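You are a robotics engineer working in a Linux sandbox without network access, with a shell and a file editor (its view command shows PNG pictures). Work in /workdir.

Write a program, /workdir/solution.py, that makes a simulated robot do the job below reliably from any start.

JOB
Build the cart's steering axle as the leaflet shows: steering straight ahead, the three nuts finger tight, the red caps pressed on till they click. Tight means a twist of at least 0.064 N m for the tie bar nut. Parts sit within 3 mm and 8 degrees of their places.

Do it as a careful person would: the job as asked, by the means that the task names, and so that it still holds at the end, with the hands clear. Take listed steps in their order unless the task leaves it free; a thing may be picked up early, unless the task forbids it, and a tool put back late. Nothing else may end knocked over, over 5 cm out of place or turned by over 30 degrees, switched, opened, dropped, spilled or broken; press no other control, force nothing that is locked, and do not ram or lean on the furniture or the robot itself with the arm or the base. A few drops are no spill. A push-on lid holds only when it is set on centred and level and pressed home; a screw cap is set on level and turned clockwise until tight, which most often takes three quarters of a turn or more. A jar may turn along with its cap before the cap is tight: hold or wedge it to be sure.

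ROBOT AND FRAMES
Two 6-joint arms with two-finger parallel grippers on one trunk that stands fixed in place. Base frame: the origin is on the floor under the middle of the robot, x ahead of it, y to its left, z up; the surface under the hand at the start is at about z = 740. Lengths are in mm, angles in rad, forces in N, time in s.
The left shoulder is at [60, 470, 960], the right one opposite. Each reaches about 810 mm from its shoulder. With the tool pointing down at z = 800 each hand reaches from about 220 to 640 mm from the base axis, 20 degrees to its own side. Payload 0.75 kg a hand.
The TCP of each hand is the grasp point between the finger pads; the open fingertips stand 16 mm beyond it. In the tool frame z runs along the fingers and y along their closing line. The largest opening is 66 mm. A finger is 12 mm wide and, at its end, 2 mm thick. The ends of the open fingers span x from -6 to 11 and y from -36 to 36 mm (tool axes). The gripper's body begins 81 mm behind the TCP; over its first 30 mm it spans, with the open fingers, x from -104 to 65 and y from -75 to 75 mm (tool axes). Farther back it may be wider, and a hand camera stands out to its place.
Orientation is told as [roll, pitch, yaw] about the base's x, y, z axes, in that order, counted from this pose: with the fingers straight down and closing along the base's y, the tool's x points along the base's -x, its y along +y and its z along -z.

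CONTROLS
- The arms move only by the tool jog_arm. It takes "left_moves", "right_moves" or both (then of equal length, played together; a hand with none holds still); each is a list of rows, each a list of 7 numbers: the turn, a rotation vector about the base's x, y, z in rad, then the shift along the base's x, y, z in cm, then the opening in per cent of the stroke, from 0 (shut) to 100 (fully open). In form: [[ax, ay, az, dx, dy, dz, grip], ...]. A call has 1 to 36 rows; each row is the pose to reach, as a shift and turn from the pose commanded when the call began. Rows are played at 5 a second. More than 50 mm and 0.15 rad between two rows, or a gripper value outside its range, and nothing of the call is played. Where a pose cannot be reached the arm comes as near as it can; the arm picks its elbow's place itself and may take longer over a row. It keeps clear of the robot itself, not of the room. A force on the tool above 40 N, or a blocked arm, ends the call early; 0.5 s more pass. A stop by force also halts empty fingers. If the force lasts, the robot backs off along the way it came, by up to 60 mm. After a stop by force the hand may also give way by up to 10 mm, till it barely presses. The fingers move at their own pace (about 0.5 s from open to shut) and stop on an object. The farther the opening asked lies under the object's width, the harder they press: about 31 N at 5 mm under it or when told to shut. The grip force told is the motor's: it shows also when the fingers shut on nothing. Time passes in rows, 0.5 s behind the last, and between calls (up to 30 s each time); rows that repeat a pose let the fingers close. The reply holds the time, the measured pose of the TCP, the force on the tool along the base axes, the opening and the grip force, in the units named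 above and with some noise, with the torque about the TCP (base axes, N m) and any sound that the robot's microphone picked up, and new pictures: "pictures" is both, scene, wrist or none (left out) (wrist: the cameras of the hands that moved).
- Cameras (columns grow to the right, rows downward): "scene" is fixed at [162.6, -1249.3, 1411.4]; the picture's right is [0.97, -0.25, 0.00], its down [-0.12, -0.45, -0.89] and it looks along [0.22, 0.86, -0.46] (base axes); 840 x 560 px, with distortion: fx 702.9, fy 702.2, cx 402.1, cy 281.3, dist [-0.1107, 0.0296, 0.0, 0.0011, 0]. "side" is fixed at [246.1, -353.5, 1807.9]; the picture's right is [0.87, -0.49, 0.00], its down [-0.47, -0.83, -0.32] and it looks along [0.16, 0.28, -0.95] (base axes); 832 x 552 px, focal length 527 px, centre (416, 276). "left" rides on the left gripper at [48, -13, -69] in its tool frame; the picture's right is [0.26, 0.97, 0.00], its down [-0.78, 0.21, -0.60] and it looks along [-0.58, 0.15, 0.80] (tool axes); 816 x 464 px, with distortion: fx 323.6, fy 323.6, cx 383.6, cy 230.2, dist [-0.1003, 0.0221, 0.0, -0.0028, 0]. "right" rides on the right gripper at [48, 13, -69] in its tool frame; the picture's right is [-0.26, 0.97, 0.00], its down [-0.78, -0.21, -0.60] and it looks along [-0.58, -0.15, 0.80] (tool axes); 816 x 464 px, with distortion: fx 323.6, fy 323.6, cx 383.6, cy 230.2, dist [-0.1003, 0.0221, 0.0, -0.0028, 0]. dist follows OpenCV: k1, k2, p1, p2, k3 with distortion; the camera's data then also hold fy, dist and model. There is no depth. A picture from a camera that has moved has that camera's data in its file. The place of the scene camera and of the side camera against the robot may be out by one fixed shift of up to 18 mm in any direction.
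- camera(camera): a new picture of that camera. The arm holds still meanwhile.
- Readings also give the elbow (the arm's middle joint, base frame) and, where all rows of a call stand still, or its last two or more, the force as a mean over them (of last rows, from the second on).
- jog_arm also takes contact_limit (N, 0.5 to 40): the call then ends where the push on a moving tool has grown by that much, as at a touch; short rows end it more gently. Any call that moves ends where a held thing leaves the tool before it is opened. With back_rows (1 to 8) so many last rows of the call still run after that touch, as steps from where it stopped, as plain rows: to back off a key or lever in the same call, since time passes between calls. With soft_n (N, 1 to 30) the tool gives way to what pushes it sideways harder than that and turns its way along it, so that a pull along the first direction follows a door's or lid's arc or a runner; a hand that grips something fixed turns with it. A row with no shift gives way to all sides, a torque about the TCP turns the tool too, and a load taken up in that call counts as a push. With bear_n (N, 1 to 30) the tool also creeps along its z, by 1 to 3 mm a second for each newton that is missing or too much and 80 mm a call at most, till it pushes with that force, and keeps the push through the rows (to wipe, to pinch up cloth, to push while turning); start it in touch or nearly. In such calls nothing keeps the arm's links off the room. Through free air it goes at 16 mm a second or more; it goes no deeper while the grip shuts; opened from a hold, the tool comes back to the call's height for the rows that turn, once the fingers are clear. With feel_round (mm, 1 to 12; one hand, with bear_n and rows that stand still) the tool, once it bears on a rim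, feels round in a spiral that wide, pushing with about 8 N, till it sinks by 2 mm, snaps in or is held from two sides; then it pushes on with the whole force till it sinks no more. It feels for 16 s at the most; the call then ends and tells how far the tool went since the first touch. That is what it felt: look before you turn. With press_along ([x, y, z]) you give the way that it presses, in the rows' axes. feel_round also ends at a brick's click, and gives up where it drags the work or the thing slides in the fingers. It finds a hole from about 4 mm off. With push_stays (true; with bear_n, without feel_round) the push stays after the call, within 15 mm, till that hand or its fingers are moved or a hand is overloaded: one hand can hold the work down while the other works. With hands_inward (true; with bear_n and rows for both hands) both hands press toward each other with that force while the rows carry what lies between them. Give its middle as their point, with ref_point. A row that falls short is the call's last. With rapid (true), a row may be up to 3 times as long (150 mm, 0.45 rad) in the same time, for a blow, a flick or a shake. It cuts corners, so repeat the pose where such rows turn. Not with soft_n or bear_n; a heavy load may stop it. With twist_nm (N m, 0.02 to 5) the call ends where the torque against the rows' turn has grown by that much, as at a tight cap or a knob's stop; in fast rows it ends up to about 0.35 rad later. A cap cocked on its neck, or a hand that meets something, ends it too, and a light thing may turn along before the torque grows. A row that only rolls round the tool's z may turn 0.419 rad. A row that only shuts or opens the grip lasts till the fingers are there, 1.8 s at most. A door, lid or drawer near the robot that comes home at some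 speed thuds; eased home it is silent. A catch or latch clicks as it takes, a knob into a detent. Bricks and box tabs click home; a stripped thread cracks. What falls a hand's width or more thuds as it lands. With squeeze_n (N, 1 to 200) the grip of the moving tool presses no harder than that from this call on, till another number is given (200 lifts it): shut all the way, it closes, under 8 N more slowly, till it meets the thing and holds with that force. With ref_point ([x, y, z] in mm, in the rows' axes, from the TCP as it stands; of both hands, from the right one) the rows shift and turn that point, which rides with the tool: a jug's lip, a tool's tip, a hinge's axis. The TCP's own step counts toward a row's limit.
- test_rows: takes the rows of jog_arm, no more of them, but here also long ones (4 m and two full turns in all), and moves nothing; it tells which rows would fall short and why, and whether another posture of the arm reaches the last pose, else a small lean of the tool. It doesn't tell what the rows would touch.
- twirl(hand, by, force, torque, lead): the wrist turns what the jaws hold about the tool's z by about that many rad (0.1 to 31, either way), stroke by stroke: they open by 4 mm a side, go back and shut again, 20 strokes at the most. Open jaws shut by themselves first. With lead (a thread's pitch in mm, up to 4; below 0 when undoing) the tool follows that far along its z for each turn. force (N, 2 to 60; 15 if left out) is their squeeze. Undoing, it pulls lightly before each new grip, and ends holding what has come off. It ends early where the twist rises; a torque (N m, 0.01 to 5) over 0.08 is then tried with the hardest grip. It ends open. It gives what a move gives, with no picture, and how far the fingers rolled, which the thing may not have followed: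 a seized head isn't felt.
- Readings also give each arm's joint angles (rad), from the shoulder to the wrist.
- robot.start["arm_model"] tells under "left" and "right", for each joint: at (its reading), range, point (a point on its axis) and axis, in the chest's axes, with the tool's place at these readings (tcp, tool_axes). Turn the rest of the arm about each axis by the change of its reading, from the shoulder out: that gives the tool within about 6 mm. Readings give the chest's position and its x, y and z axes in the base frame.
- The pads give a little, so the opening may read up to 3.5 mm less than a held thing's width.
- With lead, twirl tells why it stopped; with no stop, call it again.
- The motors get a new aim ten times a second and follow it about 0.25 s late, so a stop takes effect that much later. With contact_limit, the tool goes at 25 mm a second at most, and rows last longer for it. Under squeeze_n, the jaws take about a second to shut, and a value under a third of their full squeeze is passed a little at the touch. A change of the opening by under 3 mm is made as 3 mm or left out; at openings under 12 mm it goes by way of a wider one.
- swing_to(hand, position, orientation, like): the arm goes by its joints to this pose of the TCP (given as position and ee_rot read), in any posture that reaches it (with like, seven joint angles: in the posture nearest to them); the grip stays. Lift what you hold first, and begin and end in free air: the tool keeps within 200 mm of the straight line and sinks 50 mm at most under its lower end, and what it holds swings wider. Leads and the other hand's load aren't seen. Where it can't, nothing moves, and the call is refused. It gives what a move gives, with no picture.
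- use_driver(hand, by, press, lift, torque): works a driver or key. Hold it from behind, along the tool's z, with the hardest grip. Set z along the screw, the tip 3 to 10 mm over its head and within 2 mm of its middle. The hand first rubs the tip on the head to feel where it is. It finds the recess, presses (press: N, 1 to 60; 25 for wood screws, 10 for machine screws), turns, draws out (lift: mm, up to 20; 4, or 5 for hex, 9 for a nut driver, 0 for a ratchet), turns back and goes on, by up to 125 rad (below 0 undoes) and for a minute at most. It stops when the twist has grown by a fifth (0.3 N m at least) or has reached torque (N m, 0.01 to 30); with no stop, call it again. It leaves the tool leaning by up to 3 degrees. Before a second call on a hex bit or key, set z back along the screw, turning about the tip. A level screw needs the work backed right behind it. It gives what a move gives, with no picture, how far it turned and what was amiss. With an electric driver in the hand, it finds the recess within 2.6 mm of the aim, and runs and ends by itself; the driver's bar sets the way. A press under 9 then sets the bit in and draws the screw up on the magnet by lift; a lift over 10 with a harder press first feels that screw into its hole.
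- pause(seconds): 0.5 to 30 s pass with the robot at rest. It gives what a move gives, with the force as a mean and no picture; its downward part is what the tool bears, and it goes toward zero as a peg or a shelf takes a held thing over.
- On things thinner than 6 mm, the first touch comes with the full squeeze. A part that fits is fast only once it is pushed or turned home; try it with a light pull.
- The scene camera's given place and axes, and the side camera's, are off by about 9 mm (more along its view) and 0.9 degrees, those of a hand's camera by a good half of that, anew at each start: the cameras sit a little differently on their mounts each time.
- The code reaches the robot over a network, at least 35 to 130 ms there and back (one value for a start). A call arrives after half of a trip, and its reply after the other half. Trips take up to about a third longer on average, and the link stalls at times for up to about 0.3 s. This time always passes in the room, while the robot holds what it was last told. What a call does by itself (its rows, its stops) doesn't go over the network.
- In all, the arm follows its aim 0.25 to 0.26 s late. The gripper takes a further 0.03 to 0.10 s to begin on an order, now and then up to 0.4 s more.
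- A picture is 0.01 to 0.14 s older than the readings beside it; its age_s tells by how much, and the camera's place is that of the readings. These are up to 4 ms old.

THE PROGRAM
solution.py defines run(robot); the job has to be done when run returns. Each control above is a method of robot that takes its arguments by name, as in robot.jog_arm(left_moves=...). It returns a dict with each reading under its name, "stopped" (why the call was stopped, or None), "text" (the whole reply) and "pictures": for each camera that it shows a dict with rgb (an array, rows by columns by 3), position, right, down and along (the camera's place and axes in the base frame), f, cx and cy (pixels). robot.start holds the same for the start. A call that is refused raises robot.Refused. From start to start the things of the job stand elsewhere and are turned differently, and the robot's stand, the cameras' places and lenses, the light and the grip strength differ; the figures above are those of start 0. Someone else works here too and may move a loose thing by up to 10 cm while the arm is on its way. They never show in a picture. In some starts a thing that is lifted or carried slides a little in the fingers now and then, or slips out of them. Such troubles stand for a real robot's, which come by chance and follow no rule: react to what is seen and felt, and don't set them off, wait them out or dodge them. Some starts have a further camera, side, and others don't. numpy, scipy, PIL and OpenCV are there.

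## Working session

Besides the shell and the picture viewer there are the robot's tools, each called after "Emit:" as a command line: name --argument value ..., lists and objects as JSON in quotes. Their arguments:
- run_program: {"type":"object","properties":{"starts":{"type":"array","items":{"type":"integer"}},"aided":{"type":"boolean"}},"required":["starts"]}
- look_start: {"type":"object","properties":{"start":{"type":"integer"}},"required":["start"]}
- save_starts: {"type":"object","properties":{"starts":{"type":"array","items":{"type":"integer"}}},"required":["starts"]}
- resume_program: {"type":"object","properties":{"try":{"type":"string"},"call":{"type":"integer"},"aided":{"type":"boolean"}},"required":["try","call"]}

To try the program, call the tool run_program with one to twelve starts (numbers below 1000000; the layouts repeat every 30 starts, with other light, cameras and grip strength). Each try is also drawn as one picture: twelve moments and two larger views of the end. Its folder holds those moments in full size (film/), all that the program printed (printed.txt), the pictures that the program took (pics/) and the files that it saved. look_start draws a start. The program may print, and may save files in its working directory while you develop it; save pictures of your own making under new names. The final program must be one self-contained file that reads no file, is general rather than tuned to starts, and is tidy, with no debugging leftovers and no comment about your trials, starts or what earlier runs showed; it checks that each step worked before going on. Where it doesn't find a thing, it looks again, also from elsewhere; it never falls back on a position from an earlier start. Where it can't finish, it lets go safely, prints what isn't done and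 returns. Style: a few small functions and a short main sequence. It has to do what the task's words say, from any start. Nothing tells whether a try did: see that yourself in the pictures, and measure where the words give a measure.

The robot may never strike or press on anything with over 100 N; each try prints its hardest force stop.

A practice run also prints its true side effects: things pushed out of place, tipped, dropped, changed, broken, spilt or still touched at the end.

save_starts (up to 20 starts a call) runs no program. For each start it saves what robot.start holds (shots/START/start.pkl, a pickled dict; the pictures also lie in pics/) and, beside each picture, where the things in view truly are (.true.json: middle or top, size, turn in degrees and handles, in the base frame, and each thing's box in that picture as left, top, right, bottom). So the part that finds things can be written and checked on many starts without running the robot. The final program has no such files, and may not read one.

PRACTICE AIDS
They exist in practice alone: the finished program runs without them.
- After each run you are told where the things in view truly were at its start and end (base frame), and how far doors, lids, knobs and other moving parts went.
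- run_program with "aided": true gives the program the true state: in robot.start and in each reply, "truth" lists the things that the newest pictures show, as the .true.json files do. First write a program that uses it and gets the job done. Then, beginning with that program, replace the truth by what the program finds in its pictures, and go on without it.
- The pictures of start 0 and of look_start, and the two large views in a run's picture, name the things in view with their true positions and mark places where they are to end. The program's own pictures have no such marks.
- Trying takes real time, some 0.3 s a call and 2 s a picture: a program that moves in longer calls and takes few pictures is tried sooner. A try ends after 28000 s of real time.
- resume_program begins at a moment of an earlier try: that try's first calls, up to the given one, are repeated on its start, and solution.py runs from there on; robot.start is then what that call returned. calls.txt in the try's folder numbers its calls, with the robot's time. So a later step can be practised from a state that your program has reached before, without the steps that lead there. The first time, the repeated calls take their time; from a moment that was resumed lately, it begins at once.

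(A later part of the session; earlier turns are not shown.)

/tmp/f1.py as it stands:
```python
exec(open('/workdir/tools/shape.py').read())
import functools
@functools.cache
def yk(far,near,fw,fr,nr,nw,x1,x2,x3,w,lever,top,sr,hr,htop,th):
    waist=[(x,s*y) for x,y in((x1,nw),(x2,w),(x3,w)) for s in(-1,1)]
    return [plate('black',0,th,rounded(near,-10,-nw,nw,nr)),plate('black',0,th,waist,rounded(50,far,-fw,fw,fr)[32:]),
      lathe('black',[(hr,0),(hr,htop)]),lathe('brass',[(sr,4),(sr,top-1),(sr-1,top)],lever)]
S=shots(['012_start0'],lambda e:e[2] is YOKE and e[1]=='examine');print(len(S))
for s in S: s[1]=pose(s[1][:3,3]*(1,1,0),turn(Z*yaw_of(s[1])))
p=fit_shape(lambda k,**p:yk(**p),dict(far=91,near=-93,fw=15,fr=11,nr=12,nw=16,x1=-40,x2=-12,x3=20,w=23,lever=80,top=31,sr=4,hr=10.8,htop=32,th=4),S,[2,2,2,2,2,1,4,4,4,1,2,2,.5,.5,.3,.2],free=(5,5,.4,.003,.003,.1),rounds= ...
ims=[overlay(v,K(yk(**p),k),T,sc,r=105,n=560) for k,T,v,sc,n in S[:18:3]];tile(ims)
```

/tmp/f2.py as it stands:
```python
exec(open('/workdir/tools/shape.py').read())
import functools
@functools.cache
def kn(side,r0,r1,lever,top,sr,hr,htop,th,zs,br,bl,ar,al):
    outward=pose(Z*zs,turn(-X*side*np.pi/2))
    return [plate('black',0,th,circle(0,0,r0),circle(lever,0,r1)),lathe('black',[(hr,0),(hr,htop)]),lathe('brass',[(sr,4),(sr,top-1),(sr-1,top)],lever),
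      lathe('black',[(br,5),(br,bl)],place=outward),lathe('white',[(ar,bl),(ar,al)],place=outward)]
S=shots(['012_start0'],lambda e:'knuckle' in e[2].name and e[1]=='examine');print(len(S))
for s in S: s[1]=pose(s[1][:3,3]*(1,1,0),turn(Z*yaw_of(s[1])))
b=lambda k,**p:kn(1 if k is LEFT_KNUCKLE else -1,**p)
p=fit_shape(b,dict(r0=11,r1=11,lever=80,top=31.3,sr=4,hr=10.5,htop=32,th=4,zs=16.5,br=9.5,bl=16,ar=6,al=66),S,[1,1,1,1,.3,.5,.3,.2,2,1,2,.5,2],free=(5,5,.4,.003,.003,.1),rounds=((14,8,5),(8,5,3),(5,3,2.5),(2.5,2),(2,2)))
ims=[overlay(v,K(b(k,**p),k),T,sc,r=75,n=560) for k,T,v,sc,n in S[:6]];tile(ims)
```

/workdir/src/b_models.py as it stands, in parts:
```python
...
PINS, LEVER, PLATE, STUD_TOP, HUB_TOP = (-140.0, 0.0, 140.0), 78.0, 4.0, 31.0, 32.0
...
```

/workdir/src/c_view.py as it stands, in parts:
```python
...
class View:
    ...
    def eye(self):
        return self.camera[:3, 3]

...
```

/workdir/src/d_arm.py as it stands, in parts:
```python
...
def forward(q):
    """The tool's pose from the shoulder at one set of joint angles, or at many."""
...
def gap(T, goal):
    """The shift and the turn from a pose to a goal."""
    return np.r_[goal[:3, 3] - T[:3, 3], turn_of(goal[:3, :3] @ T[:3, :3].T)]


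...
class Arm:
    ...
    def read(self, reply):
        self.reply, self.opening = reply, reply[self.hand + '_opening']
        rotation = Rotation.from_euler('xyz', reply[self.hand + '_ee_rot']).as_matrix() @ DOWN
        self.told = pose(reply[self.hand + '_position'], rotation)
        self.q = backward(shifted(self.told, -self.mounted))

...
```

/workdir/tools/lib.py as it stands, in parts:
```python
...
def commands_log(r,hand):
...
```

View /workdir/v/a.png

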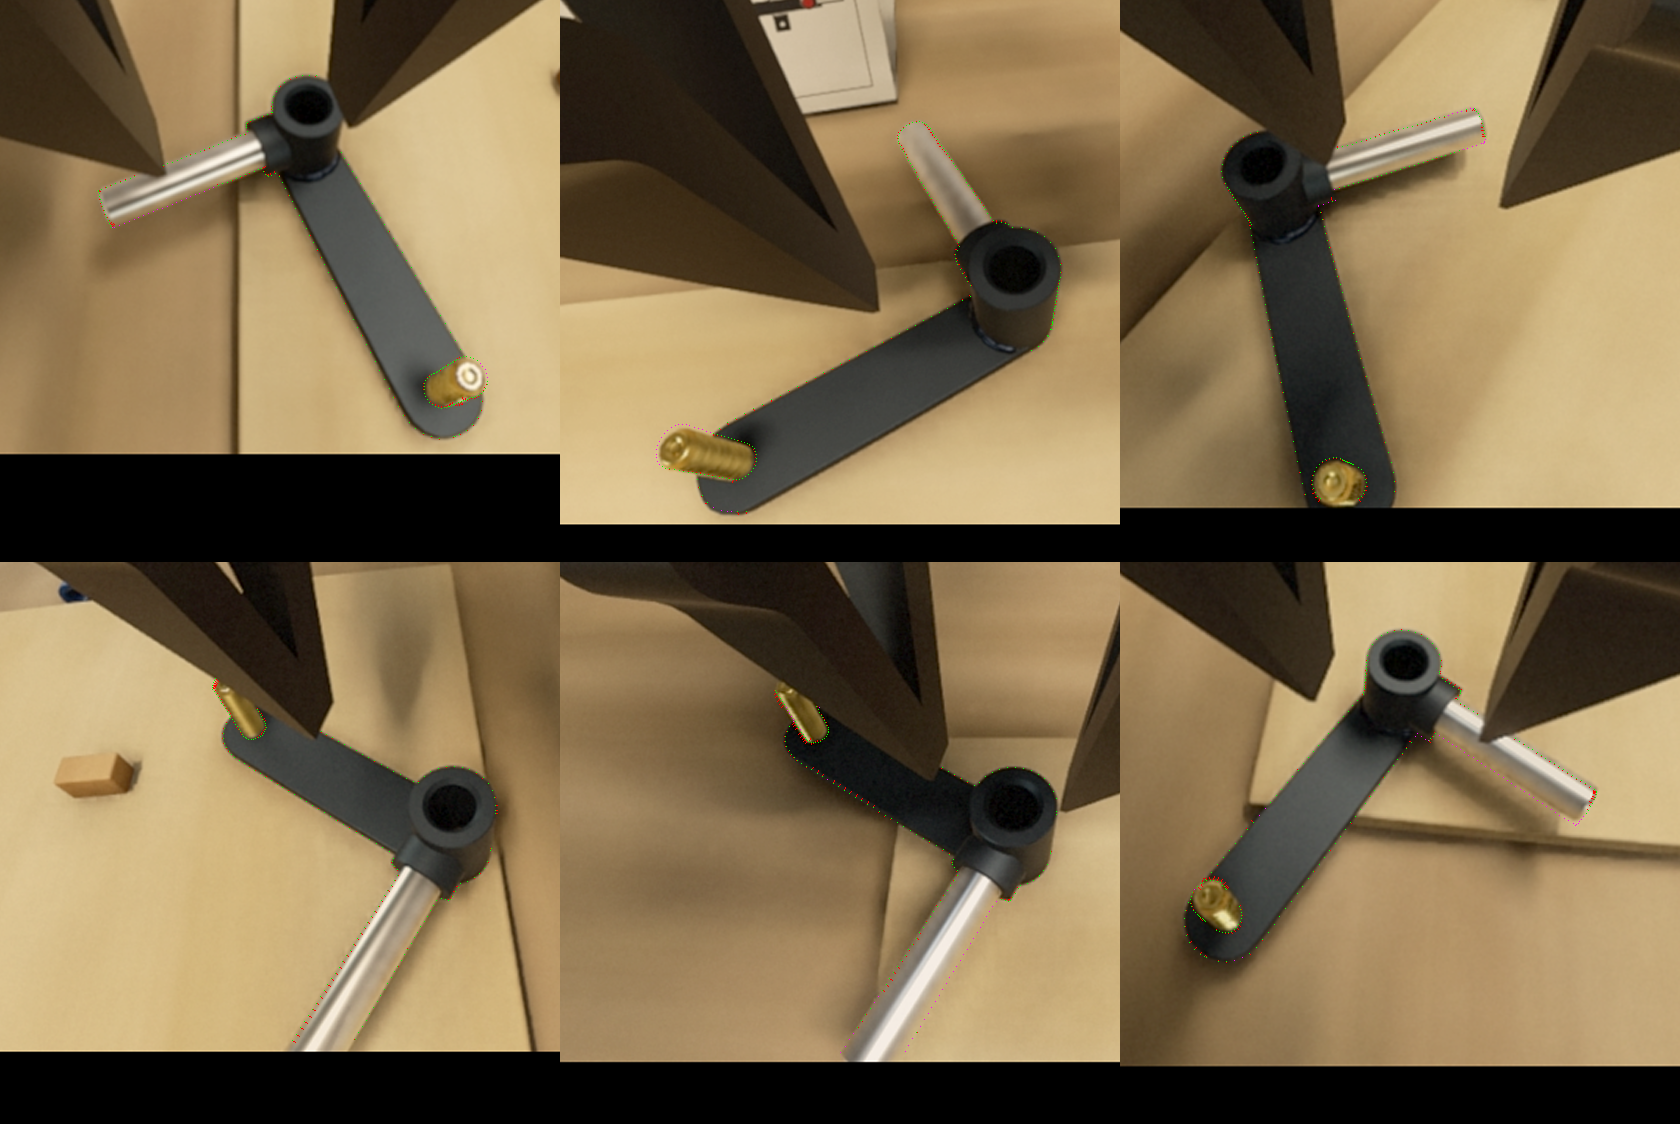

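```bash
cd /workdir
cat > /tmp/st.py <<'E'
exec(open('/workdir/tools/lib.py').read())
arm,C=commands_log('012_start0','right')
A=[];T=[]
for n,c,q,Tt,o in C:
    if n>=177: break
    F=forward(q);J=np.array([gap(F,forward(q+s)) for s in np.eye(6)*1e-4]).T*1e4;J[:3]/=1000
    A.append(c[-1]-q);T.append(J.T@np.r_[o['right_force'],o['right_torque']])
A=np.array(A);T=np.array(T)
for j in range(6):
    p=np.polyfit(A[:,j],T[:,j],1);print(j,p.round(2),np.corrcoef(A[:,j],T[:,j])[0,1].round(2),A[:,j].min().round(3),A[:,j].max().round(3))
for (n,c,q,Tt,o),a,t in list(zip(C,A,T))[14:50]: print(n,(a*1e3).round(0),t.round(2))
E
python3 /tmp/st.py
```

```text
0 [-24.29   0.03] -0.21 -0.006 0.006
1 [-85.46  -0.69] -0.64 -0.045 0.018
2 [-65.11  -0.55] -0.43 -0.032 -0.001
3 [-12.22   0.03] -0.22 -0.003 0.007
4 [-66.65   0.12] -0.55 -0.019 0.017
5 [-1.69 -0.  ] -0.24 -0.009 0.008
127 [ 2. -3. -4.  2. -8. -4.] [ 0.25 -0.05  0.49  0.14  0.43  0.  ]
128 [ 1. -5. -4.  1. -5. -2.] [-0.38 -0.4  -0.01 -0.17  0.22 -0.03]
129 [ -2.   6. -14.   0.   6.   3.] [ 0.64 -0.47 -0.75  0.25 -0.28 -0.02]
130 [ -2.   9. -14.   1.   2.  -6.] [ 0.27 -3.79 -1.55  0.21  0.31 -0.  ]
131 [ -4.   6. -10.   2.  -3.  -4.] [ 0.31 -2.5  -0.76  0.07  0.34  0.03]
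132 [ -1. -30. -19.   1.   5.  -5.] [-0.36  0.88  0.37 -0.14 -0.18 -0.03]
133 [  6.   2. -21.   0.  -8.   3.] [0.24 0.67 1.52 0.08 0.93 0.02]
134 [ 0. -4. -3. -1. -4.  2.] [ 0.27 -0.53 -0.06  0.12  0.12  0.04]
135 [  2. -30.  -6.  -2.   1.   0.] [ 0.2  -0.07 -1.33  0.07 -1.04 -0.  ]
136 [  5.   1.  -2.  -0. -12.  -0.] [ 0.06 -0.63 -0.42  0.08 -0.01  0.03]
137 [  4.   4. -10.   2.  -3.  -2.] [-0.05 -0.65 -0.48  0.02 -0.04 -0.01]
138 [ 0.  0. -9.  4. -8. -5.] [ 0.51 -0.11  0.55  0.2   0.47  0.  ]
139 [ -3.  -2. -12.   4. -12.  -4.] [-0.13 -0.19  0.74 -0.1   0.66 -0.03]
140 [  1.  -2. -12.  -1.  -5.   5.] [0.43 0.27 0.96 0.16 0.54 0.04]
141 [  6.  -2. -10.  -2.  -1.   5.] [ 0.11 -0.17  0.24  0.06  0.2  -0.  ]
142 [  4.  -3. -11.  -1.  -6.  -4.] [0.03 0.25 1.01 0.05 0.48 0.05]
143 [  2. -39. -18.  -2.   2.  -2.] [-0.03  2.45  0.53 -0.07 -0.57  0.  ]
144 [ -5.  -8. -21.   1.   0.  -9.] [0.62 2.16 2.34 0.13 1.1  0.02]
145 [ -4.  -9. -20.   4.  -2.  -4.] [-0.19  2.11  1.87 -0.16  0.8  -0.03]
146 [ -3.  -1. -19.   6.   5.  -7.] [-0.21  1.26  0.66 -0.13  0.06  0.01]
147 [ -0. -10. -16.   3.  -1.  -4.] [ 0.13  2.4   2.61  0.01  1.24 -0.02]
148 [  2. -17. -19.   1.  -5.  -2.] [-0.42  3.4   2.69 -0.21  0.87  0.02]
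149 [  3. -24. -16.  -1.   3.  -0.] [-0.07  1.17 -0.35  0.05 -0.89  0.02]
150 [  2. -21. -19.  -1.   4.  -1.] [-0.15  1.68  0.52 -0.02 -0.42  0.01]
151 [ -0.  -3. -18.  -1.  -1.  -3.] [-0.21  0.71  0.38 -0.13  0.08 -0.03]
152 [ -4.   4. -18.   0.  -5.   1.] [-0.69 -4.06 -0.86 -0.18  1.19 -0.01]
153 [ -5.  13. -19.   2.  -7.  -3.] [ 0.02 -3.94 -0.14  0.11  1.82  0.02]
154 [ -6.  17. -16.   3. -15.  -7.] [ 0.36 -6.12 -0.4   0.22  2.69  0.1 ]
155 [ -6.  18.  -5.   0. -19.  -4.] [ 0.53 -7.59 -1.66  0.21  2.2   0.  ]
156 [ -5. -40. -32.  -3.  17.  -1.] [ 0.83  3.51  0.65  0.28 -1.25 -0.  ]
157 [  1.  -6. -10.   3.  -7.   0.] [-0.17  1.24  1.07 -0.03  0.35  0.  ]
158 [ 3. -5. -7.  5. -4.  1.] [-0.44  1.22  0.89 -0.23  0.22 -0.03]
159 [ 2. -2. -5.  0. -5.  8.] [ 0.09 -0.03  0.06  0.19  0.17 -0.04]
160 [ 3. -2. -6.  1. -4.  5.] [ 0.4  -0.58 -0.31  0.12  0.06  0.  ]
161 [  2. -32. -13.   3.  -1.  -2.] [-0.55  1.    0.58 -0.2  -0.02 -0.01]
162 [  3.  -3. -16.   1.  -1.   6.] [ 0.27 -0.12  1.13  0.1   1.09 -0.02]
```

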